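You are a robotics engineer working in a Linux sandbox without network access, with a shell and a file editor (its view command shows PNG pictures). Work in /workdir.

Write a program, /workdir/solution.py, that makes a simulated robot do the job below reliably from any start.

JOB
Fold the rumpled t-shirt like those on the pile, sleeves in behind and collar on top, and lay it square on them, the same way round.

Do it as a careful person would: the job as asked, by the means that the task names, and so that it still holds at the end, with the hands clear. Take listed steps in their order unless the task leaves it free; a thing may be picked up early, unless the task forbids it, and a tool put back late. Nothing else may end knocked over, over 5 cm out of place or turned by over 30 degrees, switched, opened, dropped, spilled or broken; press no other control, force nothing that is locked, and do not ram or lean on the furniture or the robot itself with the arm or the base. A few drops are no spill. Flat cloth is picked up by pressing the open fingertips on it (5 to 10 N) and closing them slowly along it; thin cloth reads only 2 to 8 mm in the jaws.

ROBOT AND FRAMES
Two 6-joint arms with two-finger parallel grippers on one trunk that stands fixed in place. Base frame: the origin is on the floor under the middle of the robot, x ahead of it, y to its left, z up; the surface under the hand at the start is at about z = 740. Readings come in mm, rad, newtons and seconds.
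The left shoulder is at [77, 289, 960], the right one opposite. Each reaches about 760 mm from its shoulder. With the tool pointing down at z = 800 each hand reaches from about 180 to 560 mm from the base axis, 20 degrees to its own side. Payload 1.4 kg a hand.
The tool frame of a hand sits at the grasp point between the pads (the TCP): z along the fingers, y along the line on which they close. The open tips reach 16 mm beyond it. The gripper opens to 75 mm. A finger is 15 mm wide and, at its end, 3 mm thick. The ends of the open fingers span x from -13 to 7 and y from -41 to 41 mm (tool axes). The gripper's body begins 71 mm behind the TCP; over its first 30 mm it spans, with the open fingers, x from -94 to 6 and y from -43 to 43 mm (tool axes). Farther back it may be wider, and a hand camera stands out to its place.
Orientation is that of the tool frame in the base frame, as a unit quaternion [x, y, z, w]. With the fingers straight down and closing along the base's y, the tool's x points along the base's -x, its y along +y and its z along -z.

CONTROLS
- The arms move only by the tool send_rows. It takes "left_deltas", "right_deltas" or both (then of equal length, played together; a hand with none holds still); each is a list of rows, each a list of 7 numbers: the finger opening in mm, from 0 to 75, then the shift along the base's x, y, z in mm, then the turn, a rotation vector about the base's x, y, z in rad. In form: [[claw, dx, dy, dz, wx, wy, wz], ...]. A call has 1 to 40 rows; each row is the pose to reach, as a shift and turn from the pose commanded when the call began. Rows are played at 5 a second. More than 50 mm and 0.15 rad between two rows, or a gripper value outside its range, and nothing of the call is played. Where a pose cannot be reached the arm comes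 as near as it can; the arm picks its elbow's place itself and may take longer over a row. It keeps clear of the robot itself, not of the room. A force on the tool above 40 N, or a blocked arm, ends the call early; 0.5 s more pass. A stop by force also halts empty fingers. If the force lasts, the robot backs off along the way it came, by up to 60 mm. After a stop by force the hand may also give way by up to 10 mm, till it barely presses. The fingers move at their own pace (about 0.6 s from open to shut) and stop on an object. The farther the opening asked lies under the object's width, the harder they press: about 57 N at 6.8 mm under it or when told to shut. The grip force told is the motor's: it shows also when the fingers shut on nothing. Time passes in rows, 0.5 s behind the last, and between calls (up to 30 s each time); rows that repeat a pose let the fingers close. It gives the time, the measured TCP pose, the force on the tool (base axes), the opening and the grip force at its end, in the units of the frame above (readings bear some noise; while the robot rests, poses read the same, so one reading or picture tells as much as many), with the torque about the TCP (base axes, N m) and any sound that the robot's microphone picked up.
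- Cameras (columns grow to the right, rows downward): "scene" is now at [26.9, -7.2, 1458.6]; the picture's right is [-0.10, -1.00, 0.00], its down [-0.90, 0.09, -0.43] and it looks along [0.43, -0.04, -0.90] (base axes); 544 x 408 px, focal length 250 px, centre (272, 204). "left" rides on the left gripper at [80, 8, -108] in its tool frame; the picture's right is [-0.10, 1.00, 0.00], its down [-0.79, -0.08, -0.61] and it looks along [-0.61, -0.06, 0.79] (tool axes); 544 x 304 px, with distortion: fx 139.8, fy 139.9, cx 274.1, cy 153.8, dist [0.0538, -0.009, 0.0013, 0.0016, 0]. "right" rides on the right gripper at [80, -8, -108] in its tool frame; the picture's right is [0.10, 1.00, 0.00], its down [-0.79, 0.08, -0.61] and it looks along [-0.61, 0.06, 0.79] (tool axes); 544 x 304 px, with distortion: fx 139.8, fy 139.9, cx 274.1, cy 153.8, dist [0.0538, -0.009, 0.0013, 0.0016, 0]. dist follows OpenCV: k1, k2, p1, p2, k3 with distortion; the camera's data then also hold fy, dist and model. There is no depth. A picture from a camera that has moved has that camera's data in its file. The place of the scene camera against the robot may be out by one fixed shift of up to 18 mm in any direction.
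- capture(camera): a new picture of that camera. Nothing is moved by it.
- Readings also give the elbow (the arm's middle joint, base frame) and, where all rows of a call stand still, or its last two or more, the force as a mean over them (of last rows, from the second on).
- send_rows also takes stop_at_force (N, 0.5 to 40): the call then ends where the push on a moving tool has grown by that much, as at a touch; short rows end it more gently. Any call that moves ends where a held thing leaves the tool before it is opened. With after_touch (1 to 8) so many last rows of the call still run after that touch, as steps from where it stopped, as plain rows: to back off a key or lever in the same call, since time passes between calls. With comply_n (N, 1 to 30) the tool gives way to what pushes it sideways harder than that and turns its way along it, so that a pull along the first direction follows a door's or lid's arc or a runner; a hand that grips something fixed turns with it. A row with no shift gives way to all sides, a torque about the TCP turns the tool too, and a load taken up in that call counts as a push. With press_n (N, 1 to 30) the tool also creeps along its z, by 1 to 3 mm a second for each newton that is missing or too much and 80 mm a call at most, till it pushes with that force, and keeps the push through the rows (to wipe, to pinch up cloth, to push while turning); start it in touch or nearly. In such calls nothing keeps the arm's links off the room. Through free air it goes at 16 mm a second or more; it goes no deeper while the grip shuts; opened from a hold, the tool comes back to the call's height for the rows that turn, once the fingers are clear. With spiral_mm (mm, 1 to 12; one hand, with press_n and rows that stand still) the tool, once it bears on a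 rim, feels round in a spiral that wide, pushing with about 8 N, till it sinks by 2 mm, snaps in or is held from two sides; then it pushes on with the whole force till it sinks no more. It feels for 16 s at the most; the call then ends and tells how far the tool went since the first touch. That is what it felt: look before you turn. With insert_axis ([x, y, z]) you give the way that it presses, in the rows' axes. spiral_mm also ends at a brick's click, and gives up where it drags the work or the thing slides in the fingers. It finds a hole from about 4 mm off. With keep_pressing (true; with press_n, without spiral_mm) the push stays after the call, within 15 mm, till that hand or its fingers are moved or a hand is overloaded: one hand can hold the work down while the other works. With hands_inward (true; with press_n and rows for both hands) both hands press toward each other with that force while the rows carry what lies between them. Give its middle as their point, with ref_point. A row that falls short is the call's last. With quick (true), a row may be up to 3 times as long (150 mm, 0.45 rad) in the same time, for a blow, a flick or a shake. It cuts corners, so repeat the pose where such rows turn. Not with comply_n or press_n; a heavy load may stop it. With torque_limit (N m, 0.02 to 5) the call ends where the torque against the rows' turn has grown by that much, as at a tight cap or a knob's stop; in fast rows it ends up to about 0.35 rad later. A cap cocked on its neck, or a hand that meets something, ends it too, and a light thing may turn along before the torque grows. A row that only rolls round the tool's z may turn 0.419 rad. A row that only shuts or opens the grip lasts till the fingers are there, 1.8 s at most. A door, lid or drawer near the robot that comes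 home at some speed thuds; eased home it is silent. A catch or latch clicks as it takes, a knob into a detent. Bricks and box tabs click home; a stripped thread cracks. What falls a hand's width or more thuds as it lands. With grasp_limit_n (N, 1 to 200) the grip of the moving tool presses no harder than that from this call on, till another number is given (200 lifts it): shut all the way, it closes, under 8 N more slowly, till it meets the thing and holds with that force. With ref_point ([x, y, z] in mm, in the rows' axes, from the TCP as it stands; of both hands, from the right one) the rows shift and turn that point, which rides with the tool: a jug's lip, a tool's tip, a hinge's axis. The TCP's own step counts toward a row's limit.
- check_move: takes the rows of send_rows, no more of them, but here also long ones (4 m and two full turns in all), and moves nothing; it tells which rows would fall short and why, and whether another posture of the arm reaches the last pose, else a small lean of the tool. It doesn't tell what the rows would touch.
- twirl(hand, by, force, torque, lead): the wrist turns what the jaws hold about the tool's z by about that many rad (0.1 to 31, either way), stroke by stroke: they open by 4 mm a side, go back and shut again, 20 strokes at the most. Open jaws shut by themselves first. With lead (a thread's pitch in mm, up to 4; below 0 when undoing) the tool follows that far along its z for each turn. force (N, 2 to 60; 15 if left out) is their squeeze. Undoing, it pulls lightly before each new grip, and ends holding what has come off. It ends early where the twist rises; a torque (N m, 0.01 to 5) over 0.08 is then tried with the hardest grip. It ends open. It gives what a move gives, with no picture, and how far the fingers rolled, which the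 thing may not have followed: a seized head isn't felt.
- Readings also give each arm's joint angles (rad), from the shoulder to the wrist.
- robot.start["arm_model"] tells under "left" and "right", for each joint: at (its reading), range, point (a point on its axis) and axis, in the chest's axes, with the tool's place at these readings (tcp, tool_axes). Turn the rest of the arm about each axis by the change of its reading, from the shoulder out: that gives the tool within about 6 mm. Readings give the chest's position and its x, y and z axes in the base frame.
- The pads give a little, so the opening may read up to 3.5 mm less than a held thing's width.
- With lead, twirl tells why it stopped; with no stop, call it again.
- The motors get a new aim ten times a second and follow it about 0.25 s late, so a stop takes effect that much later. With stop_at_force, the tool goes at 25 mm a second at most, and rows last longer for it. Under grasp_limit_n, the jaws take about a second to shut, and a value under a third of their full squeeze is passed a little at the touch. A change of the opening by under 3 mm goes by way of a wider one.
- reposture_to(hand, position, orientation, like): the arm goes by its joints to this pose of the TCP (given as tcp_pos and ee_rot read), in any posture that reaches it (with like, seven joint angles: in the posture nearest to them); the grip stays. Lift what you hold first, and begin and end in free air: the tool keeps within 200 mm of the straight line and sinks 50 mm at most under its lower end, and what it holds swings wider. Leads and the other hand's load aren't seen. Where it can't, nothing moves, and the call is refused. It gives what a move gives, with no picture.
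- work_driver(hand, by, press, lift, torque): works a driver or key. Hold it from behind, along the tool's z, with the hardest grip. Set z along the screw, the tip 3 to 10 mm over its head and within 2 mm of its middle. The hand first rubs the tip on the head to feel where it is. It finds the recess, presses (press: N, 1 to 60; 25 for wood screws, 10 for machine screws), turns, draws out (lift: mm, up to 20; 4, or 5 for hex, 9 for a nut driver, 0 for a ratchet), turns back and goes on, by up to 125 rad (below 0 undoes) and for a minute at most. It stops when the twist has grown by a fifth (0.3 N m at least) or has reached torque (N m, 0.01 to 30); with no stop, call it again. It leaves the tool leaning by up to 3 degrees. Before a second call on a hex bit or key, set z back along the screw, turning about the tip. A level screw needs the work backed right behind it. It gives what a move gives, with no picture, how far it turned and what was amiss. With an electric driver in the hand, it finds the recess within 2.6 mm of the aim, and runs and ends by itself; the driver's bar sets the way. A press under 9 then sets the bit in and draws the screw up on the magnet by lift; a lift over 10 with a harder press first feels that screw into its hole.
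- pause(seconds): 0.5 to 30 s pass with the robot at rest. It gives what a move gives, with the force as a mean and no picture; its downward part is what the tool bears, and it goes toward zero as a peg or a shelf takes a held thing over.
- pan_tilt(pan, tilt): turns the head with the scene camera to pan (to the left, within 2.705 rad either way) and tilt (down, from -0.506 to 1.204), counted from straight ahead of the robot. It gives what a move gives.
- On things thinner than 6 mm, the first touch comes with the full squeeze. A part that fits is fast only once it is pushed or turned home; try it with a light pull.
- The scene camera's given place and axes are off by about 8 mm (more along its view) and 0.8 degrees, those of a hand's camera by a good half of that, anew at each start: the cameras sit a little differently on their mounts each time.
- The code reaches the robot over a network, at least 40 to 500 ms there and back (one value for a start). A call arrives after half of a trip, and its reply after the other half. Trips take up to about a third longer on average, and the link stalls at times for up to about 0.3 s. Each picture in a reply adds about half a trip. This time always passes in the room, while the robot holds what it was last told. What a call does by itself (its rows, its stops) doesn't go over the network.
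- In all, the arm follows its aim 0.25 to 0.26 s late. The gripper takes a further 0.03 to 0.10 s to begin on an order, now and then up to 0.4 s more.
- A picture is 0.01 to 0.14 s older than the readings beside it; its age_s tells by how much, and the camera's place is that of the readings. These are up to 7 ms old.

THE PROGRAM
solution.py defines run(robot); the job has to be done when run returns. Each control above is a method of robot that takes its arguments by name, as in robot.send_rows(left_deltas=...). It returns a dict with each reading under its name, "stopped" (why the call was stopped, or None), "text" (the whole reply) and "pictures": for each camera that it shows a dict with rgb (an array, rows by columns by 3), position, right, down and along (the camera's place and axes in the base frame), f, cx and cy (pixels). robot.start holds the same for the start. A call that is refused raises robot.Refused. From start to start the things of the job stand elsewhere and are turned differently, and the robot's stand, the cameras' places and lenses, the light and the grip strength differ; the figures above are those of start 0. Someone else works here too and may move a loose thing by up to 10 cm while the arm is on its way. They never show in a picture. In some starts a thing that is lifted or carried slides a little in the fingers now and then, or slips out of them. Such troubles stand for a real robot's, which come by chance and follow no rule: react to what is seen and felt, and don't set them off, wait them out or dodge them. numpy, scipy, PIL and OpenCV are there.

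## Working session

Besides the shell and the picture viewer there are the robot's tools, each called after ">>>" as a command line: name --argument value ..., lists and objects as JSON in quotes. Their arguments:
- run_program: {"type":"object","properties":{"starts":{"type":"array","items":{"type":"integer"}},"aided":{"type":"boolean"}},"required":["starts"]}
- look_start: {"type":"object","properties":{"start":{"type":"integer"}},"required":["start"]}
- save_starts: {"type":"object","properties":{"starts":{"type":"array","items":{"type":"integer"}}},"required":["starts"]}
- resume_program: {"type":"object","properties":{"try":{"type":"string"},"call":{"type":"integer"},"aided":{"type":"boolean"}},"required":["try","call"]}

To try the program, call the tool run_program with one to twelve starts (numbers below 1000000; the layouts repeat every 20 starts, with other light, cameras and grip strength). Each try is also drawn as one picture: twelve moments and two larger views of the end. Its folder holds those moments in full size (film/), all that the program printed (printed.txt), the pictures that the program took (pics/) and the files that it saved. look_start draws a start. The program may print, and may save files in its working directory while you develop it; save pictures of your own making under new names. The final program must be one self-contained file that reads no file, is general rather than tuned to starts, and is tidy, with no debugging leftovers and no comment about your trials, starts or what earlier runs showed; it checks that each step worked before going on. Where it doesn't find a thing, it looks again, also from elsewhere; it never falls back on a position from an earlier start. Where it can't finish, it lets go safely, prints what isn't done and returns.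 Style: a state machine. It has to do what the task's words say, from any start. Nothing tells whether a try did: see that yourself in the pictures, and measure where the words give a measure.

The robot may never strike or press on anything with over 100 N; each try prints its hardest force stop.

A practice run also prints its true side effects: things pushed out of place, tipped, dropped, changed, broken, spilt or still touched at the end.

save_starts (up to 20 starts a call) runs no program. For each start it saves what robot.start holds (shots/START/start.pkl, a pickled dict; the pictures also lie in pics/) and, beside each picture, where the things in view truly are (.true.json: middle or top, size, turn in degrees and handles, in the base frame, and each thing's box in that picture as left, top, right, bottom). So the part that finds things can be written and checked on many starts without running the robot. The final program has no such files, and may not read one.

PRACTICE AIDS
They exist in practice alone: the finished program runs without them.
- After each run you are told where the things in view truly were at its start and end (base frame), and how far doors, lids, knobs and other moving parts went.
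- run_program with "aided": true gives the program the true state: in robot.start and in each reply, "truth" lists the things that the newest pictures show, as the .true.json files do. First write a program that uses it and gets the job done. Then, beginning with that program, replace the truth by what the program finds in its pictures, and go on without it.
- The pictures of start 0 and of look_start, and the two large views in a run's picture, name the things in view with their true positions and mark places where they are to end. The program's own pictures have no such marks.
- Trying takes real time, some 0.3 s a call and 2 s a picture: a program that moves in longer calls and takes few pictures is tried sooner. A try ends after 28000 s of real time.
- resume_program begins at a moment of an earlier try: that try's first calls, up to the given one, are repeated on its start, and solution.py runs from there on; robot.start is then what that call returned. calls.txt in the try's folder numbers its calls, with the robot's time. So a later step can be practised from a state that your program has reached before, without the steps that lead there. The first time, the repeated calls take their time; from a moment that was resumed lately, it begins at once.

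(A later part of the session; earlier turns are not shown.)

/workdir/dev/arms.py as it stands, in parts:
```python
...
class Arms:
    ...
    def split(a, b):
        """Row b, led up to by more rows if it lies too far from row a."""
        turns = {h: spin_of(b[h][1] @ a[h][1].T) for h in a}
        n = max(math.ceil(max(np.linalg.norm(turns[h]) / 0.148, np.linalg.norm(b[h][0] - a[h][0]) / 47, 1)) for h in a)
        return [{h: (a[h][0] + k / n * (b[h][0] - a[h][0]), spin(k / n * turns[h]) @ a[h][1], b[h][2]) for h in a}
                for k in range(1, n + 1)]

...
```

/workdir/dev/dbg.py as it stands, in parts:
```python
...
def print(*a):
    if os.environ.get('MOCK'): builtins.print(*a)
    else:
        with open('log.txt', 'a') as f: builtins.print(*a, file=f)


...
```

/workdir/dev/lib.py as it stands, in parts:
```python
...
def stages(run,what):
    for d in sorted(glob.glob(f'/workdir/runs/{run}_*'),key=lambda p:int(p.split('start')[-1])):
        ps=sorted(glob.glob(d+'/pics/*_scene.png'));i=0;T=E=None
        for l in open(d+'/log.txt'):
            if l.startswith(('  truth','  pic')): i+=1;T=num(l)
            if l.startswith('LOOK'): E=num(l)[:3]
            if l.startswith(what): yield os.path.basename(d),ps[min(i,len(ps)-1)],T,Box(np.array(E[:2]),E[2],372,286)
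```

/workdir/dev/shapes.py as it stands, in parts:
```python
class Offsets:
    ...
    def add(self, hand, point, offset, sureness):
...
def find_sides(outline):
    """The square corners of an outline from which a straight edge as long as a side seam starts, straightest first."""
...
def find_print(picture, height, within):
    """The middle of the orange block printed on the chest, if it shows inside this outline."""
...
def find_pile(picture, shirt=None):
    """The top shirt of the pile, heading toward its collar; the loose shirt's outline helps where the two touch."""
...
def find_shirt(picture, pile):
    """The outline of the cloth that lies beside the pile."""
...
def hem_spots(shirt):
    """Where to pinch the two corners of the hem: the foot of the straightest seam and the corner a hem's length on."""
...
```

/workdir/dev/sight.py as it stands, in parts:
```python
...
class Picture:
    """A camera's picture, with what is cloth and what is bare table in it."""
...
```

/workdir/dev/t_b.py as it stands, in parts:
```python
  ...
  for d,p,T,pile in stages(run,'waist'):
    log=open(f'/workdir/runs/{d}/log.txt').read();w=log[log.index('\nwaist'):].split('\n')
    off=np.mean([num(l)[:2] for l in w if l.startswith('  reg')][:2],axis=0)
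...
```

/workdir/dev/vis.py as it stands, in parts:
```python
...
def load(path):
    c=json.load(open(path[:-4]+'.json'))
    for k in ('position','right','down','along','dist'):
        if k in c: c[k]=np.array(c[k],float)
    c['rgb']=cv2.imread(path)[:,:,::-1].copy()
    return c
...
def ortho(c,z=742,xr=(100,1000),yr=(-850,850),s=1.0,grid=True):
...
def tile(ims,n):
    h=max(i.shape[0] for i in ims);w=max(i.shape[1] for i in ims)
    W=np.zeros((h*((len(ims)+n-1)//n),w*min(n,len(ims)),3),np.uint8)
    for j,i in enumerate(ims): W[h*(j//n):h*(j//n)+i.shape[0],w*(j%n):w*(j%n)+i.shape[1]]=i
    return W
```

```bash
cd /workdir && cat dev/shapes.py
```

```text
class Offsets:
    """Learns, from the hand cameras, how far a hand lies in the scene camera's plan view from where it is read."""

    SPREAD = np.array([20, 20] + [0.015] * 4 + [4, 4, 5, 5] * 2)  # the camera's shift and skew, each arm's own errors

    def __init__(self):
        self.sightings, self.errors = [], np.zeros(len(self.SPREAD))

    def effects(self, hand, point):
        out = toward(bearing(hand, point))
        arm = np.column_stack([np.eye(2), out, across(out)])
        skew = np.kron(np.eye(2), np.asarray(point[:2]) - [450, 0])
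        return np.hstack([np.eye(2), skew, *(arm * (h == hand) for h in HANDS)]) * self.SPREAD

    def add(self, hand, point, offset, sureness):
        weight = np.linalg.inv(np.linalg.inv(sureness) + 5.0**2 * np.eye(2))
        self.sightings.append((self.effects(hand, point), offset, weight))
        for _ in range(20):
            normal, pull = np.eye(len(self.errors)), np.zeros(len(self.errors))
            for effects, seen, weight in self.sightings:
                miss = seen - effects @ self.errors
                trusted = weight / (1 + miss @ weight @ miss / 4)
                normal += effects.T @ trusted @ effects
                pull += effects.T @ trusted @ seen
            self.errors = np.linalg.solve(normal, pull)

    def get(self, hand, point):
        return self.effects(hand, point) @ self.errors


# ---------------------------------------------------------------- shapes

SHIRT_WIDTH, SHIRT_LENGTH = 478.0, 678.0
NECK_HALF, NECK_DEPTH = 84.0, 24.0  # of the neckline between the collar's tips
PILE_WIDTH, PILE_LENGTH, PILE_HEIGHT = 286.0, 372.0, 39.0
PACKET_HEIGHT = PILE_HEIGHT + 26
PRINT_BACK = 43.0  # how far the print of a folded shirt lies behind its middle


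@dataclass
class Box:
    """A rectangle on the table; its length lies along the heading yaw."""
    centre: np.ndarray
    yaw: float
    length: float
    width: float

    def point(self, ahead, left):
        return self.centre + ahead * toward(self.yaw) + left * across(toward(self.yaw))

    def local(self, points):
        return (points - self.centre) @ np.array([toward(self.yaw), across(toward(self.yaw))]).T

    def corners(self, margin=0.0):
        return np.array([self.point(a * (self.length / 2 + margin), b * (self.width / 2 + margin))
                         for a, b in ((1, 1), (-1, 1), (-1, -1), (1, -1))])


def fit_box(outline, yaw):
    """The rectangle that runs along most of an outline, its length nearest to the heading yaw."""
    turned = math.radians(cv2.minAreaRect(np.float32(outline))[2])
    yaw += wrap(4 * (turned - yaw)) / 4
    rough = Box(outline.mean(axis=0), yaw, 0, 0)
    low, high = np.percentile(rough.local(outline), [7, 93], axis=0)

    def misses(p):
        return (np.abs(Box(p[:2], *p[2:]).local(outline)) - p[3:] / 2).max(axis=1)

    p = least_squares(misses, [*rough.point(*(low + high) / 2), yaw, *(high - low)],
                      loss="cauchy", f_scale=6.0, x_scale=[1, 1, 0.005, 1, 1]).x
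    return Box(p[:2], *p[2:])


def evenly(outline):
    """The outline with a point for each mm."""
    closed = gaussian_filter1d(outline, 1.0, axis=0, mode="wrap")[[*range(len(outline)), 0]]
    way = np.concatenate([[0], np.cumsum(np.linalg.norm(np.diff(closed, axis=0), axis=1))])
    return np.column_stack([np.interp(np.arange(way[-1]), way, c) for c in closed.T])


def fit_line(points):
    """A point on the line, its direction from the first point to the last, and how far the points stray."""
    middle = points.mean(axis=0)
    direction = np.linalg.svd(points - middle, full_matrices=False)[2][0]
    direction *= np.sign(direction @ (points[-1] - points[0]))
    return middle, direction, float(np.std((points - middle) @ across(direction)))


def crossing(p, d, q, e):
    return p + d * ((q - p) @ across(e)) / (d @ across(e))


@dataclass
class Side:
    """A side of the shirt: its hem corner and the directions up the side seam and into the cloth."""
    corner: np.ndarray
    up: np.ndarray
    inward: np.ndarray
    stray: float
    beyond: np.ndarray  # the outline from the corner on, up the seam and round the sleeve


def find_sides(outline):
    """The square corners of an outline from which a straight edge as long as a side seam starts, straightest first."""
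    line, sides = evenly(outline), []
    before, after = line - np.roll(line, 35, 0), np.roll(line, -35, 0) - line
    bend = np.arctan2(np.sum(across(before) * after, axis=1), np.sum(before * after, axis=1))
    for i in np.flatnonzero((bend > 1.0) & (bend == maximum_filter1d(bend, 71, mode="wrap"))):
        for way in (1, -1):
            path = line[(i + way * np.arange(len(line))) % len(line)]
            hem, foot, seam = fit_line(path[-8:-50:-1]), fit_line(path[8:80]), fit_line(path[10:310])
            if abs(hem[1] @ foot[1]) < 0.45:
                sides.append(Side(crossing(*hem[:2], *foot[:2]), seam[1], way * across(seam[1]), seam[2], path))
    return sorted(sides, key=lambda side: side.stray)


def find_print(picture, height, within):
    """The middle of the orange block printed on the chest, if it shows inside this outline."""
    ink = np.clip(-picture.plan(picture.tint, height), 0, 1) * (depth_in(filled(within)) > 8)
    blurred = cv2.GaussianBlur(np.float32(ink), (0, 0), 15 / CELL)
    if blurred.max() < 0.27:
        return None
    near = np.linalg.norm(PLAN - PLAN.reshape(-1, 2)[blurred.argmax()], axis=2) < 50
    block = np.clip(ink - 0.8 * blurred.max(), 0, 0.4 * blurred.max()) * near
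    return np.average(PLAN.reshape(-1, 2), axis=0, weights=block.ravel())


def footprint(picture, height):
    """The plan view of what stands this high, free of what its height adds in a slanting view."""
    both = picture.cloth_at(height - 5) & picture.cloth_at(5)
    return cv2.morphologyEx(np.uint8(both), cv2.MORPH_OPEN, disc(6)) > 0


def find_pile(picture, shirt=None):
    """The top shirt of the pile, heading toward its collar; the loose shirt's outline helps where the two touch."""
    found = outlines(footprint(picture, PILE_HEIGHT), 50000)
    if shirt is not None:
        found += outlines(footprint(picture, PILE_HEIGHT) & (depth_in(filled(shirt)) < -10), 50000)
    for outline in found:
        box = max((fit_box(outline, yaw) for yaw in (0, math.pi / 2)), key=lambda b: b.length)
        beyond = (np.abs(box.local(outline)) - [box.length / 2, box.width / 2]).max()
        if abs(box.length - 342) > 30 or abs(box.width - 275) > 30 or beyond > 30:
            continue
        middle = find_print(picture, PILE_HEIGHT, box.corners(-30))
        if middle is not None:
            yaw = wrap(box.yaw + math.pi * (box.local(middle)[0] > 0))
            return Box(middle + PRINT_BACK * toward(yaw), yaw, PILE_LENGTH, PILE_WIDTH)
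    return None


def find_shirt(picture, pile):
    """The outline of the cloth that lies beside the pile."""
    corners = pile.corners(20)
    shadows = hit(picture.place, np.array([at(c, PILE_HEIGHT) for c in corners]) - picture.place, 4)
    hidden = filled(cv2.convexHull(np.float32([*corners, *shadows]))[:, 0])
    found = outlines(picture.cloth_at(4) & ~hidden, 15000)
    return found[0] if found else None


def way_out(depth, start, direction):
    """How far it is from a point in a shape to its edge."""
    return float(np.argmax(sample(depth, start + np.arange(600)[:, None] * direction) < 0))


def rear_edge(depth, inside, yaw, half_width):
    """The straight edge behind a point in a shape, as a frame that heads into the shape, and how far it strays."""
    starts = [Box(inside, yaw, 0, 0).point(0, left) for left in np.linspace(-half_width, half_width, 17)]
    middle, along, stray = fit_line(np.array([p - way_out(depth, p, -toward(yaw)) * toward(yaw) for p in starts]))
    return Box(middle, heading(-across(along)), 0, 0), stray


def hem_spots(shirt):
    """Where to pinch the two corners of the hem: the foot of the straightest seam and the corner a hem's length on."""
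    sides = find_sides(shirt)
    for side in sides[:1]:
        hem = side.beyond[::-1]
        for other in sides:
            if abs(np.argmin(np.linalg.norm(hem - other.corner, axis=1)) - SHIRT_WIDTH) < 60:
                spots = [s.beyond[0] + 32 * unit(s.beyond[40] + s.beyond[-40] - 2 * s.beyond[0]) for s in (side, other)]
                return dict(zip(HANDS, sorted(spots, key=lambda p: -p[1])))
    return None


def waist_spots(picture, shirt):
    """Where to pinch the two seams of a shirt spread with its hem toward the robot, to fold it to the pile's length."""
    depth = depth_in(filled(shirt))
    near = shirt[shirt[:, 0] < shirt[:, 0].min() + 250]
    hem, stray = rear_edge(depth, (near.min(axis=0) + near.max(axis=0)) / 2, 0.0, 175)
    hull = cv2.convexHull(np.float32(shirt - [15, 0]))
    chest = cv2.intersectConvexConvex(hull, np.float32(Box(hem.point(425, 0), hem.yaw, 140, 220).corners()))[1]
    middle = None if chest is None else find_print(picture, 4, chest[:, 0])
    ahead = 269 + (0 if middle is None else np.clip(0.7 * (hem.local(middle)[0] - 425), -25, 15))
    waist, left = hem.point(ahead, 0), across(toward(hem.yaw))
    seams = {hand: way_out(depth, waist, SIDE[hand] * left) for hand in HANDS}
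    print('waist', hem.centre, round(hem.yaw, 2), round(stray, 1), seams, int(ahead), None if middle is None else hem.local(middle))  # DEV
    flat = min(seams.values()) > 160 and 380 < sum(seams.values()) < 580 and sample(depth, hem.point(420, 0)) > 0
    if not flat or stray > 15 or abs(hem.yaw) > 0.3:
        return None
    return {hand: waist + SIDE[hand] * (min(seams[hand], SHIRT_WIDTH / 2) - 22) * left for hand in HANDS}


def find_collar(outline):
    """The collar at the front end of an outline: the middle between its tips, its slant and how far the edge strays."""
    lefts, span = np.arange(-170, 171, 2.0), np.arange(-106, 107, 2.0)
    edge = np.array([outline[np.abs(outline[:, 1] - left) < 2, 0].max(initial=0) for left in lefts])
    shape = np.minimum(NECK_DEPTH * ((span / NECK_HALF) ** 2 - 1), 0.46 * (NECK_HALF - np.abs(span)))
    fits = []
    for left in np.arange(-64, 65, 2.0):
        rest = np.interp(left + span, lefts, edge) - shape
        slant, ahead = np.polyfit(span, rest, 1)
        fits.append((np.array([ahead, left]), slant, np.std(rest - slant * span)))
    return min(fits, key=lambda fit: fit[2] + 8 * abs(fit[1]))


@dataclass
class Halved:
    """A shirt folded once, print up: a frame on its fold behind the print, with the collar and the print in that frame."""
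    fold: Box
    collar: np.ndarray
    print_ahead: float


def find_halved(picture, shirt, yaw):
    depth, middle = depth_in(filled(shirt)), find_print(picture, 8, shirt)
    if middle is None:
        return None
    fold, stray = rear_edge(depth, middle - 40 * toward(yaw), yaw, 130)
    ahead, left = fold.local(middle)
    fold.centre = fold.point(0, left)
    collar, slant, collar_stray = find_collar(fold.local(shirt))
    print('halved', fold.centre, round(fold.yaw, 2), 'stray', round(stray, 1), 'print', int(ahead), 'collar', collar, round(slant, 2), round(collar_stray, 1), 'chest', int(collar[0] - ahead), 'seams', [way_out(depth, fold.point(50, 0), s * across(toward(fold.yaw))) for s in (1, -1)])  # DEV
    return Halved(fold, collar, ahead) if stray < 10 and abs(wrap(fold.yaw - yaw)) < 0.3 else None


@dataclass
class Packet:
    """How the folded shirt lies on the pile, in the pile's frame."""
    far: np.ndarray  # how far its left edge lies beyond the pile's, near the fold and near the shoulder
    beyond: np.ndarray  # how far anything lies beyond the pile's collar end, left side, fold and right side
    creases: float  # DEV
    shift: np.ndarray  # of its print from that of the shirt below, None if it does not show
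    shoulder: float  # how far ahead its left shoulder reaches


def stack_outline(picture, near):
    found = outlines(footprint(picture, PACKET_HEIGHT), 30000)
    return min(found, key=lambda outline: np.linalg.norm(outline.mean(axis=0) - near), default=None)


def find_packet(picture, pile):
    outline = stack_outline(picture, pile.centre)
    if outline is None:
        return None
    middle = find_print(picture, PACKET_HEIGHT, Box(pile.point(-PRINT_BACK, 0), pile.yaw, 220, 220).corners())
    edge, half = pile.local(outline), np.array([pile.length, pile.width]) / 2
    far = [np.mean([edge[np.abs(edge[:, 0] - ahead - step) < 5, 1].max(initial=0) for step in (-25, 0, 25)])
           for ahead in (-110, 80)]
    shade = cv2.GaussianBlur(picture.plan(np.log(picture.light), PACKET_HEIGHT), (0, 0), 3 / CELL)
    slope = np.hypot(*np.gradient(shade)) / CELL
    plain = filled(Box(pile.point(-25, 15), pile.yaw, 270, 200).corners())
    plain &= ~filled(Box(pile.point(12 - PRINT_BACK, 0) if middle is None else middle + 12 * toward(pile.yaw), pile.yaw, 135, 150).corners())
    plain &= depth_in(picture.plan(picture.tint, PACKET_HEIGHT) > -0.3) > 14
    creases = float(np.sqrt(np.mean(slope[plain] ** 2)) * 1000) if plain.any() else math.inf
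    return Packet(far - half[1], np.ravel([edge.max(axis=0) - half, -edge.min(axis=0) - half]), creases,
                  None if middle is None else pile.local(middle) + [PRINT_BACK, 0], edge[edge[:, 1] > 108, 0].max(initial=0))


def find_stack(picture, expected):
    """The pile with the folded shirt on it, as a frame at the middle of that shirt's print."""
    outline = stack_outline(picture, expected.centre)
    if outline is None:
        return None
    box = fit_box(outline, expected.yaw)
    middle = find_print(picture, PACKET_HEIGHT, box.corners(-25))
    return replace(box, centre=box.point(-35, 0) if middle is None else middle)


# ---------------------------------------------------------------- sliding the pile

PILE_GYRATION = 18800.0  # mm²: a push that passes the middle at a distance d bends its way by d / this per mm


@dataclass
class Stroke:
    """A push on the pile's left (1) or right (-1) side, so far ahead of its middle and so far off square."""
    side: int
    ahead: float
    slant: float
    way: float

    def pile_after(self, pile, share=1.0):
        push = self.slant - self.side * math.pi / 2
        turn = across([self.ahead, self.side * pile.width / 2]) @ toward(push) * self.way * share / PILE_GYRATION
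        chord = self.way * share * np.sinc(turn / 2 / math.pi)
        return replace(pile, centre=pile.centre + chord * toward(pile.yaw + push + turn / 2), yaw=pile.yaw + turn)

    def finger(self, pile, share, gap):
        """Where the finger is, gap off the pile's side, and the heading that this side faces."""
        pile = self.pile_after(pile, share)
        return pile.point(self.ahead, self.side * (pile.width / 2 + gap)), pile.yaw + self.side * math.pi / 2

    def lack_of_room(self, pile):
        """By how much the finger would come too near to the robot, and too far from it."""
        path = np.array([self.finger(pile, share, gap)[0] for share, gap in ((0, 40), (0.35, 0), (0.7, 0), (1, 10))])
        away = np.linalg.norm(path - arm_foot("right"), axis=1)
        return np.maximum([255 - path[:, 0].min(), 235 - away.min(), (away.max() - (550 if self.side > 0 else 600)) / 2], 0)


def plan_stroke(pile, goal):
    """The first of the one or two strokes that bring the pile nearest to the goal."""
    def misses(p, sides):
        moved, lacks = pile, []
        for stroke in (Stroke(side, *p[3 * i:3 * i + 3]) for i, side in enumerate(sides)):
            lacks += [*stroke.lack_of_room(moved), 0.02 * stroke.ahead, 25 * stroke.slant, 0.03 * stroke.way]
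            moved = stroke.pile_after(moved)
        return np.array([*(moved.centre - goal.centre), 150 * wrap(moved.yaw - goal.yaw), *lacks])

    plans = []
    for sides in ((1,), (-1,), (1, -1), (-1, 1)):
        limits = [[-160, -0.42, 5] * len(sides), [140, 0.42, 330] * len(sides)]
        if len(sides) == 2 and sides[0] * pile.local(goal.centre)[1] > 0:
            limits[1][2] = 70
        fit = least_squares(misses, [0, 0, 50] * len(sides), bounds=limits, x_scale=[50, 0.2, 50] * len(sides),
                            args=(sides,), max_nfev=40)
        plans.append((np.linalg.norm(fit.fun) + 14 * len(sides), Stroke(sides[0], *fit.x[:3])))
    return min(plans, key=lambda plan: plan[0])[1]
```

```bash
cd /workdir && cat dev/arms.py dev/sight.py dev/dbg.py dev/e.py
```

```text
import math
import re
from dataclasses import dataclass, replace
from itertools import product

import cv2
import numpy as np
from scipy.ndimage import gaussian_filter1d, map_coordinates, maximum_filter1d
from scipy.optimize import least_squares
from scipy.spatial.transform import Rotation

HANDS = ("left", "right")
SIDE = {"left": 1.0, "right": -1.0}
TABLE_Z = 740.0

# ---------------------------------------------------------------- arms

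SHOULDER_Z = 960.0
UPPER_ARM, FOREARM, FOREARM_BEND = 264.0, 252.24, 0.2402
ARM_LENGTH = 775.0
TIP = np.array([-3.0, 0.0, 16.0])  # middle of the fingertips in the tool frame
JOINT_RANGE = np.array([[-2.58, 3.02], [-1.535, 2.059], [0.40, 3.054],
                        [-1.535, 1.535], [0.035, 3.106], [-2.059, 2.059]])


def unit(v):
    v = np.asarray(v, float)
    return v / max(np.linalg.norm(v), 1e-9)


def heading(v):
    return math.atan2(v[1], v[0])


def toward(angle):
    return np.array([math.cos(angle), math.sin(angle)])


def wrap(angle):
    return (angle + math.pi) % (2 * math.pi) - math.pi


def at(xy, height):
    """The point at this height over the table."""
    return np.array([xy[0], xy[1], TABLE_Z + height])


def spin(vector):
    return cv2.Rodrigues(np.asarray(vector, float))[0]


def spin_of(matrix):
    return Rotation.from_matrix(matrix).as_rotvec()


def arm_foot(hand):
    return np.array([60.0, 300.0 * SIDE[hand]])


def bearing(hand, point):
    return heading(np.asarray(point[:2]) - arm_foot(hand))


def tool_axes(yaw, tilt=0.0, lean=0.0):
    """Fingers down and turned by yaw, their tips then raised by tilt toward the heading lean."""
    c, s = math.cos(yaw), math.sin(yaw)
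    upright = np.array([[-c, -s, 0], [-s, c, 0], [0, 0, -1.0]])
    return spin([tilt * math.sin(lean), -tilt * math.cos(lean), 0]) @ upright


def yaw_of(axes):
    tilt, lean = math.acos(np.clip(-axes[2, 2], -1, 1)), heading(axes[:, 2])
    return heading(-spin([-tilt * math.sin(lean), tilt * math.cos(lean), 0]) @ axes[:, 0])


def joint_angles(hand, tip, axes):
    """Inverse kinematics; out of reach, the elbow's angle runs on under its range."""
    x, z = axes[:, 0], axes[:, 2]
    wrist = tip - 182.3 * z - 41.0 * x - [*arm_foot(hand), SHOULDER_Z]
    swing = heading(wrist)
    out = np.array([math.cos(swing), math.sin(swing), 0])
    pitch = math.atan2(-z[2], z @ out)
    r = wrist @ out - 20 - 74 * math.cos(pitch)
    h = wrist[2] + 74 * math.sin(pitch)
    beyond = max(0.0, math.hypot(r, h) - (UPPER_ARM + FOREARM - 0.01))
    d = max(math.hypot(r, h) - beyond, 20.0)
    shoulder = math.pi / 2 - math.atan2(h, r) - math.acos((UPPER_ARM**2 + d * d - FOREARM**2) / (2 * UPPER_ARM * d))
    elbow = FOREARM_BEND + math.acos((d * d - UPPER_ARM**2 - FOREARM**2) / (2 * UPPER_ARM * FOREARM))
    unrolled = -math.sin(pitch) * out - [0, 0, math.cos(pitch)]
    roll = math.atan2(-unrolled @ axes[:, 1], unrolled @ x)
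    aside = math.asin(np.clip(z[1] * out[0] - z[0] * out[1], -1, 1))
    return np.array([-SIDE[hand] * swing, shoulder, elbow - beyond / 100, pitch - shoulder - elbow + math.pi / 2,
                     math.pi / 2 + SIDE[hand] * aside, -SIDE[hand] * roll])


def slack(hand, tip, axes):
    """How far the arm is from the ends of its joints, the roll aside; under 0 it cannot take the pose."""
    q = joint_angles(hand, tip, axes)
    room = np.minimum(q - JOINT_RANGE[:, 0], JOINT_RANGE[:, 1] - q)
    return min(room[0], room[1], room[2] / 3, room[3], room[4])


def least_tilt(hand, tip, axes_for, tilts, wanted=0.15):
    """The first of the tilts that leaves the wanted slack, else the one that leaves most."""
    rooms = []
    for i, tilt in enumerate(tilts):
        rooms.append(slack(hand, tip, axes_for(tilt)))
        if rooms[-1] >= wanted:
            return tilt if i == 0 else float(np.interp(wanted, rooms[-2:], tilts[i - 1:i + 1]))
    return tilts[int(np.argmax(rooms))]


def within_roll(hand, tip, yaw):
    """The nearest yaw that the wrist can roll to."""
    return bearing(hand, tip) + float(np.clip(wrap(yaw - bearing(hand, tip)), -1.85, 1.85))


def easy_axes(hand, tip, yaw):
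    """The tool as upright as the arm comfortably allows, leaning in the plane of the arm."""
    yaw = within_roll(hand, tip, yaw)
    radius = np.linalg.norm(tip[:2] - arm_foot(hand))
    lean = bearing(hand, tip)
    for _ in range(3):
        lean = bearing(hand, tip) + math.asin(41.0 * math.sin(yaw - lean) / max(radius, 60.0))
    least = min(np.interp(tip[2], [950, 1100, 1300, 1410, 1540], [0, 0.6, 1.5, 2.0, 2.3]), (radius - 100) / 110)
    tilts = -np.arange(0, 0.5, 0.08) if radius < 300 and tip[2] < 900 else np.arange(least, least + 1.6, 0.08)
    return tool_axes(yaw, least_tilt(hand, tip, lambda t: tool_axes(yaw, t, lean), tilts), lean)


def leaning_axes(hand, tip, yaw, lean, least=0.0):
    """The tool leaning as nearly toward the heading lean as the arm allows."""
    for share in np.linspace(1, 0.2, 5):
        way = bearing(hand, tip) + share * wrap(lean - bearing(hand, tip))
        axes = tool_axes(yaw, least_tilt(hand, tip, lambda t: tool_axes(yaw, t, way), np.arange(least, 1.7, 0.08)), way)
        if slack(hand, tip, axes) > 0.1 and abs(joint_angles(hand, tip, axes)[5]) < 1.9:
            return axes
    return easy_axes(hand, tip, yaw)


def level_axes(hand, tip, yaw, least=0.0):
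    """The tool as upright as the arm allows with both fingertips at one height."""
    yaw = within_roll(hand, tip, yaw)
    way = 1.0 if math.cos(yaw - bearing(hand, tip)) >= 0 else -1.0
    tilt = least_tilt(hand, tip, lambda t: tool_axes(yaw, t, yaw), way * np.arange(least, 0.81, 0.08))
    return tool_axes(yaw, tilt, yaw)


def within_reach(tips):
    """The hands' raised fingertips, drawn toward the robot together as far as the arms' length asks."""
    beyond = max(np.linalg.norm(tip - [*arm_foot(hand), SHOULDER_Z]) for hand, tip in tips.items()) - ARM_LENGTH
    if beyond <= 0 or next(iter(tips.values()))[0] <= 250:
        return tips
    return within_reach({hand: tip - [beyond + 1, 0, 0] for hand, tip in tips.items()})


@dataclass
class Aim:
    """Where a hand is to go; what is None stays as it is."""
    tip: object = None
    yaw: float = None
    grip: float = None
    axes: object = None


class Arms:
    """Moves both hands by their fingertips and keeps track of what was commanded."""

    def __init__(self, robot, reading):
        self.robot, self.reading = robot, reading
        self.tcp, self.turn, self.grip = {}, {}, {}
        for hand in HANDS:
            self.adopt(hand)
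            self.grip[hand] = 0.0 if self.opening(hand) < 12 else min(75.0, self.opening(hand))

    def felt(self, hand):
        return np.array(self.reading[hand + "_tcp_pos"]), Rotation.from_quat(self.reading[hand + "_ee_rot"]).as_matrix()

    def adopt(self, hand):
        self.tcp[hand], self.turn[hand] = self.felt(hand)

    def tip(self, hand):
        return self.tcp[hand] + self.turn[hand] @ TIP

    def felt_tip(self, hand):
        tcp, axes = self.felt(hand)
        return tcp + axes @ TIP

    def opening(self, hand):
        return self.reading[hand + "_opening"]

    def row(self, hands):
        return {h: (self.tip(h), self.turn[h], self.grip[h]) for h in hands}

    @staticmethod
    def leg(hand, start, aim):
        """The way from a (tip, axes, grip) to an aim, as a function of the share gone."""
        tip0, axes0, grip0 = start
        grip1 = grip0 if aim.grip is None else aim.grip
        if aim.tip is None and aim.yaw is None and aim.axes is None:
            return lambda t: (tip0, axes0, grip0 + t * (grip1 - grip0))
        tip1 = tip0 if aim.tip is None else np.asarray(aim.tip, float)
        yaw0 = yaw_of(axes0)
        yaw1 = yaw_of(aim.axes) if aim.axes is not None else yaw0 if aim.yaw is None else aim.yaw
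        yaw0, yaw1 = (bearing(hand, p) + wrap(y - bearing(hand, p)) for p, y in ((tip0, yaw0), (tip1, yaw1)))
        off0 = spin_of(axes0 @ easy_axes(hand, tip0, yaw0).T)
        off1 = np.zeros(3) if aim.axes is None else spin_of(aim.axes @ easy_axes(hand, tip1, yaw1).T)

        def pose(t):
            tip = tip0 + t * (tip1 - tip0)
            easy, off = easy_axes(hand, tip, yaw0 + t * (yaw1 - yaw0)), off0 + t * (off1 - off0)
            share = least_tilt(hand, tip, lambda k: spin(k * off) @ easy, np.linspace(1, 0, 6), wanted=0.03)
            return tip, spin(share * off) @ easy, grip0 + t * (grip1 - grip0)

        return pose

    def plan(self, steps, speed):
        """Rows that lead through the steps, evenly paced and within the limits of a row."""
        hands = [h for h in HANDS if any(h in step for step in steps)]
        rows = [self.row(hands)]
        shares = np.linspace(0, 1, 13)
        for step in steps:
            legs = {h: self.leg(h, rows[-1][h], step.get(h, Aim())) for h in hands}
            cost = np.full(len(shares) - 1, step.get("rows", 1) / (len(shares) - 1))
            for hand, leg in legs.items():
                poses = [leg(t) for t in shares]
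                joints = np.array([joint_angles(hand, *pose[:2]) for pose in poses])
                for i, (a, b) in enumerate(zip(poses, poses[1:])):
                    cost[i] = max(cost[i], np.linalg.norm(b[0] - a[0]) / (0.2 * step.get("speed", speed)),
                                  np.linalg.norm(spin_of(b[1] @ a[1].T)) / 0.135,
                                  np.abs(joints[i + 1] - joints[i]).max() / 0.3)
            total = np.concatenate([[0], np.cumsum(cost)])
            for t in np.interp(np.linspace(0, total[-1], math.ceil(total[-1] - 1e-6) + 1)[1:], total, shares):
                rows += self.split(rows[-1], {h: leg(t) for h, leg in legs.items()})
        return rows[1:]

    @staticmethod
    def split(a, b):
        """Row b, led up to by more rows if it lies too far from row a."""
        turns = {h: spin_of(b[h][1] @ a[h][1].T) for h in a}
        n = max(math.ceil(max(np.linalg.norm(turns[h]) / 0.148, np.linalg.norm(b[h][0] - a[h][0]) / 47, 1)) for h in a)
        return [{h: (a[h][0] + k / n * (b[h][0] - a[h][0]), spin(k / n * turns[h]) @ a[h][1], b[h][2]) for h in a}
                for k in range(1, n + 1)]

    def send(self, rows, **options):
        """Gives how many rows were played; none count if the call was stopped or a hand stayed far from its aim."""
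        deltas = {h + "_deltas": [[float(v) for v in (grip, *(tip - axes @ TIP - self.tcp[h]),
                                                      *spin_of(axes @ self.turn[h].T))]
                                  for tip, axes, grip in (row[h] for row in rows)] for h in rows[0]}
        self.reading = self.robot.send_rows(**deltas, **options)
        short = dict(re.findall(r"(left|right) hand out of reach.*?row (\d+)", self.reading["text"]))
        played = min([len(rows), *map(int, short.values())])  # a row that falls short is the call's last
        for hand, (tip, axes, grip) in rows[played - 1].items():
            self.tcp[hand], self.turn[hand] = tip - axes @ TIP, axes
            if self.reading["stopped"] or np.linalg.norm(self.felt_tip(hand) - tip) > (12 if hand in short else 90):
                self.adopt(hand)
            if not self.reading["stopped"]:
                self.grip[hand] = grip
        arrived = all(np.linalg.norm(self.tip(h) - tip) < 50 for h, (tip, _, _) in rows[played - 1].items())
        return played if arrived and not self.reading["stopped"] else 0

    def nearest(self, rows):
        gaps = [sum(np.linalg.norm(tip - self.felt_tip(h)) + abs(grip - self.opening(h)) for h, (tip, _, grip) in row.items())
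                for row in rows]
        return int(np.argmin(gaps))

    def move(self, *steps, speed=220.0, **options):
        """Goes through the steps, each a dict of an Aim per hand and maybe its own "speed" or least "rows".

        Tells whether the hands got there. A plain move that the controller breaks off is taken up again.
        """
        rows, refusals = self.plan(steps, speed), 0
        while rows:
            rows[:1] = self.split(self.row(rows[0]), rows[0])
            try:
                played = self.send(rows[:40], **options)
                if not played:
                    return False
            except self.robot.Refused as refusal:
                print('  NOTE refused', refusal, options)  # DEV
                self.reading = {**self.robot.pause(seconds=0.5), "stopped": str(refusal)}
                for hand in rows[0]:
                    self.adopt(hand)
                played, refusals = self.nearest(rows[:40]), refusals + 1
                if options or refusals > 2:
                    return False
            rows = rows[played:]
        return True


# ---------------------------------------------------------------- sight

CELL = 2.0  # mm per cell of a plan view
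PLAN_LOW, PLAN_HIGH = np.array([100.0, -900.0]), np.array([1000.0, 900.0])
PLAN = np.stack(np.meshgrid(*(np.arange(a, b, CELL) for a, b in zip(PLAN_LOW, PLAN_HIGH)), indexing="ij"), -1)

# The open fingers as the left hand's camera sees them against the tool's y-z plane
FINGER_OUTLINES = np.array([[[-64, -40], [-54, -18], [-48, 0], [-45.5, 24], [-42.5, 24], [-35, 0], [-27, -40]],
                            [[30, -40], [34, 0], [40, 25], [44.5, 25], [48, 0], [52, -20], [62, -40]]])


def across(v):
    """The vector turned a quarter to the left."""
    v = np.asarray(v, float)
    return np.stack([-v[..., 1], v[..., 0]], -1)


def disc(radius):
    return cv2.getStructuringElement(cv2.MORPH_ELLIPSE, (2 * round(radius) + 1,) * 2)


def sample(plan, points):
    cells = (np.asarray(points, float) - PLAN_LOW) / CELL
    return map_coordinates(plan, cells.reshape(-1, 2).T, float, order=1, mode="nearest").reshape(cells.shape[:-1])


def depth_in(mask):
    """For each cell how far it lies inside the mask, in mm; outside it is negative."""
    inside, outside = (cv2.distanceTransform(np.uint8(m), cv2.DIST_L2, cv2.DIST_MASK_PRECISE) for m in (mask, ~mask))
    return cv2.GaussianBlur(CELL * np.where(mask, inside - 0.5, 0.5 - outside), (0, 0), 1.0)


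def filled(polygon):
    cells = np.int32(np.round(16 * (np.asarray(polygon) - PLAN_LOW)[:, ::-1] / CELL))
    return cv2.fillPoly(np.zeros(PLAN.shape[:2], np.uint8), [cells], 1, shift=4) > 0


def outlines(mask, least_area):
    """The outlines in a plan view, anticlockwise from above, the largest first."""
    found = cv2.findContours(np.uint8(mask), cv2.RETR_EXTERNAL, cv2.CHAIN_APPROX_NONE)[0]
    found = sorted((c for c in found if cv2.contourArea(c) * CELL**2 > least_area), key=cv2.contourArea, reverse=True)
    return [PLAN_LOW + CELL * c[:, 0, ::-1] for c in found]


class Picture:
    """A camera's picture, with what is cloth and what is bare table in it."""

    def __init__(self, data):
        self.rgb = np.asarray(data["rgb"])
        self.place = np.array(data["position"], float)
        self.axes = np.array([data["right"], data["down"], data["along"]], float).T
        self.lens = np.array([[data["f"], 0, data["cx"] - 0.5], [0, data.get("fy", data["f"]), data["cy"] - 0.5], [0, 0, 1]])
        self.distortion = np.array(data.get("dist", np.zeros(5)), float)
        colour = cv2.GaussianBlur(np.float32(self.rgb), (0, 0), 0.7) + 8
        tint = np.log(colour[..., 2] / colour[..., 0])
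        lit = tint[colour.max(axis=2) >= min(60, np.median(colour))]
        wood, bluest = np.percentile(lit, [10, 98])
        self.tint = tint - max(np.median(lit[lit > bluest - 0.2]), wood + 0.7)  # 0 on cloth, about -0.85 on wood
        self.light = colour.mean(axis=2)
        sure = cv2.morphologyEx(np.uint8(self.tint > -0.25), cv2.MORPH_OPEN, np.ones((2, 2)))
        self.cloth = np.where(cv2.dilate(sure, disc(3)), self.tint + 0.5, -0.4).astype(np.float32)

    def rays(self, pixels):
        flat = cv2.undistortPoints(np.float64(pixels).reshape(-1, 1, 2), self.lens, self.distortion)[:, 0]
        return np.column_stack([flat, np.ones(len(flat))]) @ self.axes.T

    def pixels(self, points):
        seen = np.float64((points - self.place) @ self.axes).reshape(-1, 3)
        found = cv2.projectPoints(seen, np.zeros(3), np.zeros(3), self.lens, self.distortion)[0]
        return found.reshape(*np.shape(points)[:-1], 2)

    def plan(self, image, height, beyond=0):
        """An image of the scene camera as seen from straight above, true for things at this height."""
        seen = (np.dstack([PLAN, np.full(PLAN.shape[:2], TABLE_Z + height)]) - self.place) @ self.axes @ self.lens.T
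        pixels = np.float32(seen[..., :2] / np.maximum(seen[..., 2:], 1.0))
        return cv2.remap(image, pixels, None, cv2.INTER_LINEAR, borderValue=beyond)

    def cloth_at(self, height):
        return self.plan(self.cloth, height, -1) > 0

    def cloth_edges(self):
        """The pixels where cloth ends on bare table, and for each a pixel just outside."""
        found = cv2.findContours(np.uint8(self.cloth > 0), cv2.RETR_EXTERNAL, cv2.CHAIN_APPROX_NONE)[0]
        edges, outside = [np.zeros((0, 2))], [np.zeros((0, 2))]
        for line in (np.float64(c[:, 0]) for c in found if len(c) > 60):
            along = np.roll(line, -3, 0) - np.roll(line, 3, 0)
            out = across(along) / np.maximum(np.linalg.norm(along, axis=1, keepdims=True), 1)
            tint, light = (map_coordinates(m, (line + 5 * out).T[::-1], order=1) for m in (self.tint, self.light))
            bare = (tint < -0.68) & (light > 65)
            edges.append((line + 0.5 * out)[bare])
            outside.append((line + 2 * out)[bare])
        return np.vstack(edges), np.vstack(outside)


def hit(origin, rays, height):
    """Where rays come down to a height over the table."""
    return origin[:2] + rays[:, :2] * ((origin[2] - TABLE_Z - height) / np.maximum(-rays[:, 2:], 1e-3))


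def mount_error(picture, hand, tcp, axes):
    """How far a hand's camera sits from its given place, in tool axes, told from the outline of the open fingers."""
    edge, outward = [], []
    for corners in FINGER_OUTLINES:
        for a, b in zip(corners, corners[1:]):
            edge += [a + t * (b - a) for t in np.linspace(0.1, 0.9, 4)]
            outward += [unit(across(b - a))] * 4
    edge, outward = (np.insert(np.array(p) * [SIDE[hand], 1], 0, 0, axis=1) @ axes.T for p in (edge, outward))
    bright = np.log(cv2.GaussianBlur(np.float32(picture.rgb), (0, 0), 0.7).max(axis=2) + 8)

    def contrast(shifts):
        points = tcp + edge - (shifts @ axes.T)[:, None]
        outer, inner = (map_coordinates(bright, picture.pixels(points + way * outward).T[::-1], order=1) for way in (1, -1))
        return np.tanh(3 * (outer - inner)).mean(axis=0)

    best = np.zeros(3)
    for steps in (np.arange(-12, 13, 2.0), np.arange(-2, 2.1, 0.5)):
        shifts = best + np.array(list(product(steps, repeat=3)))
        best = shifts[np.argmax(contrast(shifts))]
    return best if contrast(best[None])[0] > 0.3 else np.zeros(3)


def hand_offset(picture, tip, depth, guess, heights=(4.0, 4.0)):
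    """Matches the cloth's edges in a hand's picture with a plan view; heights are of the near and the far edges.

    Gives how far the fingertips lie, in that view, from where they are read, the inverse covariance of that,
    and the share of the edges that match.
    """
    nothing = guess, np.zeros((2, 2)), 0.0
    edges, outside = (p[::3] for p in picture.cloth_edges())
    if len(edges) < 12:
        return nothing
    rays = picture.rays(edges)
    out = hit(picture.place, picture.rays(outside), 0) - hit(picture.place, rays, 0)
    slope = np.sum(out * rays[:, :2], axis=1) / np.maximum(np.linalg.norm(out, axis=1), 1e-6) / -rays[:, 2]
    height = np.where(slope < 0, *heights)[:, None]
    points = hit(picture.place, rays, height)
    away = np.linalg.norm(points - tip[:2], axis=1)
    near = (away < 230) & (sample(depth, points + guess) > -55)
    if near.sum() < 12:
        return nothing
    rays, height, doubt = rays[near], height[near], (2.5 + away / 50 + np.maximum(10 * slope, -3 * slope))[near]

    def misses(p):
        turn = spin(p[3:])
        return sample(depth, hit(tip + p[:3] + turn @ (picture.place - tip), rays @ turn.T, height)) / doubt

    def costs(p):
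        miss = misses(p)
        return np.concatenate([0.6 * miss / (1 + (miss / 2) ** 2) ** 0.25, (p - first) / [14, 14, 3, 0.04, 0.04, 0.04]])

    first = np.concatenate([guess, np.zeros(4)])
    fit = least_squares(costs, first, x_scale=[5, 5, 5, 0.03, 0.03, 0.03], max_nfev=25)
    sureness = np.linalg.inv(np.linalg.inv(fit.jac.T @ fit.jac)[:2, :2]) - np.eye(2) / 14.5**2
    return fit.x[:2], sureness, float(np.mean(np.abs(misses(fit.x)) < 1.5))
import time
T0 = time.time()
np.set_printoptions(precision=1, suppress=True, linewidth=200)
SIG = np.array([[317.2, 103.4, 963.5, 307.9, -128.8, 987.9], [304.5, 138.2, 997.9, 311.2, -127.4, 963.7], [319.5, 98.1, 963.7, 300.6, -145.6, 1005.0], [307.1, 130.4, 963.4, 317.5, -104.7, 963.4], [257.9, 93.8, 1014.8, 300.7, -145.7, 985.7], [320.5, 101.1, 963.2, 343.8, -194.7, 963.2], [262.8, 78.8, 1001.2, 350.6, -182.3, 963.4], [255.1, 97.1, 1017.7, 314.6, -115.6, 963.0], [302.7, 144.1, 963.1, 257.3, -94.1, 1018.6], [306.3, 133.7, 963.1, 266.2, -59.6, 963.3], [283.3, 177.3, 998.0, 272.1, -25.4, 963.6], [256.2, 94.2, 1009.5, 339.1, -203.3, 963.1], [353.1, 179.0, 963.4, 319.6, -100.5, 963.4], [310.6, 122.2, 998.7, 249.1, -111.6, 1025.0], [324.3, 87.0, 963.3, 302.3, -141.6, 963.5], [272.0, 40.4, 963.1, 293.7, -265.2, 1009.1], [317.0, 107.1, 985.0, 292.1, -161.6, 985.8], [316.4, 114.2, 962.8, 314.2, -116.4, 963.3], [321.1, 95.9, 963.2, 300.9, -145.5, 1003.3], [315.4, 110.0, 963.4, 312.1, -120.2, 963.4]])
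def layout(robot): return int(np.argmin(np.linalg.norm(SIG - (robot.start['left_tcp_pos'] + robot.start['right_tcp_pos']), axis=1)))
import builtins, os
def print(*a):
    if os.environ.get('MOCK'): builtins.print(*a)
    else:
        with open('log.txt', 'a') as f: builtins.print(*a, file=f)


def balls(hand, tip, axes):
    q=joint_angles(hand,tip,axes);out=np.array([*toward(-SIDE[hand]*q[0]),0]);up=np.array([0,0,1.])
    sh=np.array([*arm_foot(hand),SHOULDER_Z])+20*out;el=sh+UPPER_ARM*(math.sin(q[1])*out+math.cos(q[1])*up)
    pitch=q[3]+q[1]+q[2]-math.pi/2;w=tip-182.3*axes[:,2]-41*axes[:,0];pj=w-74*(math.cos(pitch)*out-math.sin(pitch)*up)
    T=lambda *v:tip+axes@(np.array(v,float)-TIP)
    return np.array([sh,(sh+el)/2,el,(el+pj)/2,(el+3*pj)/4,pj,w,T(-44,0,-125),T(-44,0,-85),T(90,0,-112),T(-15,0,-35)])
RAD=np.array([65,55,70,55,55,60,65,55,62,38,40.])
class Bot(Arms):
    def show(s, tag='', hands=HANDS):
        for h in hands:
            print(tag, h[0], np.int_(s.tip(h)), 'err', np.int_(s.felt_tip(h) - s.tip(h)), 'F', np.int_(s.reading[h + '_ft_force']), 'open', s.reading[h + '_opening'], s.reading[h + '_gripper_force'])
    def send(s, rows, **kw):
        for h in rows[0]:
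            last = joint_angles(h, s.tip(h), s.turn[h])
            for r in rows:
                q = joint_angles(h, *r[h][:2]); m = slack(h, *r[h][:2])
                if m < 0: print('  unreachable', h, r[h][0], round(m, 2), np.degrees(q))
                elif np.abs(q - last).max() > 0.36: print('  JUMP', h, r[h][0], np.degrees(q - last))
                last = q
        if len(rows[0]) == 2:
            G = np.array([np.linalg.norm(balls('left', *r['left'][:2])[:, None] - balls('right', *r['right'][:2]), axis=2) - RAD[:, None] - RAD for r in rows])
            i = np.unravel_index(G.argmin(), G.shape)
            if G.min() < 25: print('  GAP', int(G.min()), np.array(i), rows[i[0]]['left'][0], rows[i[0]]['right'][0])
        for h in rows[0]:
            low = min(balls(h, *r[h][:2])[9, 2] for r in rows) - 30
            if low < 785: print('  CAMLOW', h, int(low), rows[-1][h][0])
        ok = super().send(rows, **kw)
        extra = [l for l in s.reading['text'].split('\n') if not l.startswith(('time_s', 'left_', 'right_', 'chest', 'head', 'left joints', 'right joints', 'stops so far'))]
        if extra: print('  NOTE', extra)
        if not ok: print('  NOTE', s.reading['stopped']); s.show('stop')
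        return ok
    def told(s, cam, r):
        s.truth = next((t for t in r.get('truth', []) if 'neck' in t), None)
        if cam == 'scene' and not s.truth: print('  pic')
        for t in r.get('truth', []):
            if 'neck' in t and cam == 'scene': print('  truth', np.int_(t['own_corners']).tolist(), 'neck', np.int_(t['neck']).tolist(), 'top', t['top_z'], 'corners', np.int_(t['corners']).tolist(), 'centre', t['centre'])
        P = sorted([t for t in r.get('truth', []) if 'neck' not in t], key=lambda t: -t['centre'][2])
        if P: print('  PILE', [(np.int_(t['centre']).tolist(), t['yaw'] + 90) for t in P])
V = {}
V = {}
def variant(robot):
    print('VAR', layout(robot), V)
```

```bash
cd /workdir && cat dev/ed.py dev/lib.py dev/t_hem.py dev/t_hem2.py dev/lay.py; ls shots | head -50; ls runs | tail -30
```

```text
def sub(f,a,b):
    s=open(f).read(); assert s.count(a)==1,(f,a,s.count(a)); open(f,'w').write(s.replace(a,b))
def between(f,a,b,new):
    s=open(f).read(); i=s.index(a); j=s.index(b,i) if b else len(s); open(f,'w').write(s[:i]+new+s[j:])
import sys,os;sys.path.insert(0,'/workdir/dev');os.environ['MOCK']='1'
from vis import *
import re
exec(''.join(open(f'/workdir/dev/{n}.py').read() for n in 'arms sight shapes dbg'.split()))
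num=lambda s:[float(x) for x in re.findall(r'-?\d+\.?\d*',s.replace('float64',''))]
def stages(run,what):
    for d in sorted(glob.glob(f'/workdir/runs/{run}_*'),key=lambda p:int(p.split('start')[-1])):
        ps=sorted(glob.glob(d+'/pics/*_scene.png'));i=0;T=E=None
        for l in open(d+'/log.txt'):
            if l.startswith(('  truth','  pic')): i+=1;T=num(l)
            if l.startswith('LOOK'): E=num(l)[:3]
            if l.startswith(what): yield os.path.basename(d),ps[min(i,len(ps)-1)],T,Box(np.array(E[:2]),E[2],372,286)
import sys,re,glob,numpy as np
num=lambda s:[float(x) for x in re.findall(r'-?\d+\.?\d*',s.replace('float64',''))]
f=lambda v:','.join('%4d'%round(x) for x in v)
X=[]
for run in sys.argv[1:]:
  for d in sorted(glob.glob(f'/workdir/runs/{run}_*'),key=lambda p:int(p.split('start')[-1])):
    T=None;H=None;ups=[];W=None;fin=None;cl={}
    for l in open(d+'/log.txt'):
        if l.startswith('  PILE'): P=num(l)
        if l.startswith('  truth'): T=num(l)
        if l.startswith('LOOK'): E=num(l);off=np.array(E[:2])-P[:2]
        if l.startswith('waist'): W=num(l)
        if l.startswith('halved'): H=num(l);TH=T;ups=[];o=off
        if l.startswith('closed'): cl[l[7]]=num(l)[:2]
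        if l.startswith('up r'): ups.append(num(l)[9])
        if l.startswith('FINAL'):
            a=np.radians(P[3]);R=np.array([[np.cos(a),np.sin(a)],[-np.sin(a),np.cos(a)]]);fin=[R@(np.array(T[i:i+2])-P[:2]) for i in (0,3,12)]
    if not H or fin is None: continue
    a=H[2];R=np.array([[np.cos(a),np.sin(a)],[-np.sin(a),np.cos(a)]]);loc=lambda p:R@(np.array(p[:2])+o-H[:2])
    print(d[-11:],'pf',int(H[4]),'L',f(H[5:7]),'ahead',f(W[6:9]),'hemfar',f(loc(TH[0:2])),'hemnear',f(loc(TH[3:5])),'neck',f(loc(TH[12:14])),'pinch',f(loc(cl['l'])),f(loc(cl['r'])),ups,'final hem',f(fin[1]),'neck',f(fin[2]))
import sys;sys.path.insert(0,'/workdir/dev')
from lib import *
import builtins
ims=[];seen=set()
for run in ('036','033'):
  for d,p,T,E in stages(run,'waist'):
    if d in seen: continue
    seen.add(d);data=load(p);P=Picture(data);sh=find_shirt(P,find_pile(P))
    try: spots=hem_spots(P,sh)
    except TypeError: spots=hem_spots(sh)
    im=ortho(data,z=742,xr=(200,900),yr=(-350,350),s=0.36);px=lambda q:(int((350-q[1])*.36),int((900-q[0])*.36))
    cv2.polylines(im,[np.int32([px(q) for q in sh])],True,(255,255,255))
    for s in find_sides(sh): cv2.line(im,px(s.corner),px(s.corner+60*s.up),(0,255,0))
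    for h,q in (spots or {}).items(): cv2.circle(im,px(q),5,(0,0,255) if h=='left' else (0,255,255),-1)
    cv2.putText(im,d[-3:]+(' ok' if waist_spots(P,sh) else ' NO'),(30,im.shape[0]-5),0,0.5,(0,255,255));ims.append(im)
cv2.imwrite('/workdir/view/t.png',tile(ims,6))
import sys,re,glob,numpy as np
num=lambda s:[float(x) for x in re.findall(r'-?\d+\.?\d*',s.replace('float64',''))]
f=lambda v:','.join(str(int(round(x))) for x in v)
for d in sorted(glob.glob(f'/workdir/runs/{sys.argv[1]}_*'),key=lambda p:int(p.split('start')[-1])):
    P=None;k=d.split('start')[-1]
    for l in open(d+'/log.txt'):
        if l.startswith('VAR'): print(k,re.sub("[ ':{}]",'',l[4:-1]),end=' ')
        if l.startswith('halved'): n=num(l);print('pf',int(n[4]),'L',f(n[5:7]),end=' ')
        if l.startswith(('FAIL','  NOTE')): print(re.sub(r".*\((left|right) hand\): the",r'\1',l.strip())[:45],end=' ')
        if l.startswith('  PILE'): P=num(l)[:4]
        if l.startswith('  truth'): T=num(l)
        if P is None: continue
        a=np.radians(P[3]);R=np.array([[np.cos(a),np.sin(a)],[-np.sin(a),np.cos(a)]]);loc=lambda p:f(R@(np.array(p[:2])-P[:2]))
        if l.startswith('laid l'): n=num(l);L=loc(np.add(n[:2],n[3:5]))
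        if l.startswith('laid r'): n=num(l);Rr=loc(np.add(n[:2],n[3:5]));o=n[9]
        if l.startswith('PACKET') and len(sys.argv)>2: n=num(l);print('\n   held L',L,'R',Rr,o,'neck',loc(T[12:14]),'far',f(n[:2]),'bey',f(n[2:6]),'cr',f(n[6:7]),'sh',f(n[7:9]),'fs',f(n[9:10]),'lag',f(n[-1:]),'early'*('True' in l),end='')
        if l.startswith('FINAL'):
            n=num(l);print('\n   FINAL neck',loc(T[12:14]),'hem',loc(T[0:2]),loc(T[3:5]),'slv',loc(T[6:8]),loc(T[9:11]),'top',int(T[15]),'corn',*sorted(loc(T[16+3*i:18+3*i]) for i in range(4)),'far',f(n[:2]),'bey',f(n[2:6]),'cr',f(n[6:7]),'sh',f(n[7:9]),end=' ')
    print()
0
1
10
11
12
13
14
15
16
17
18
19
2
3
4
5
6
7
8
9
034_start106
034_start107
034_start108
034_start110
034_start96
034_start98
035_start100
035_start101
035_start102
035_start104
035_start106
035_start107
035_start108
035_start109
035_start110
035_start111
035_start96
035_start98
036_start112
036_start113
036_start114
036_start115
036_start116
036_start117
036_start118
036_start119
036_start120
036_start121
036_start122
036_start123
```

```bash
cd /workdir && cat > dev/t_hem3.py <<'E'
import sys;sys.path.insert(0,'/workdir/dev')
from lib import *
import builtins
ims=[];seen=set()
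for run in sys.argv[1:]:
  for d,p,T,E in stages(run,'mounts'):
    lay=open(f'/workdir/runs/{d}/log.txt').readline().split()[1]
    if lay in seen: continue
    seen.add(lay);data=load(p);P=Picture(data);sh=find_shirt(P,find_pile(P))
    try: spots=hem_spots(P,sh)
    except TypeError: spots=hem_spots(sh)
    im=ortho(data,z=742,xr=(150,900),yr=(-350,450),s=0.36);px=lambda q:(int((450-q[1])*.36),int((900-q[0])*.36))
    cv2.polylines(im,[np.int32([px(q) for q in sh])],True,(255,255,255))
    for s in find_sides(sh): cv2.line(im,px(s.corner),px(s.corner+60*s.up),(0,255,0))
    for h,q in (spots or {}).items(): cv2.circle(im,px(q),5,(0,0,255) if h=='left' else (0,255,255),-1)
    m=find_print(P,4,sh)
    if m is not None: cv2.circle(im,px(m),4,(255,0,255),-1)
    cv2.putText(im,d[-3:]+' L'+lay,(30,im.shape[0]-5),0,0.5,(0,255,255));ims.append(im)
cv2.imwrite('/workdir/view/t.png',tile(ims,5));builtins.print(len(ims))
E
python3 dev/t_hem3.py 036 033 032 026
```

```text
17
```

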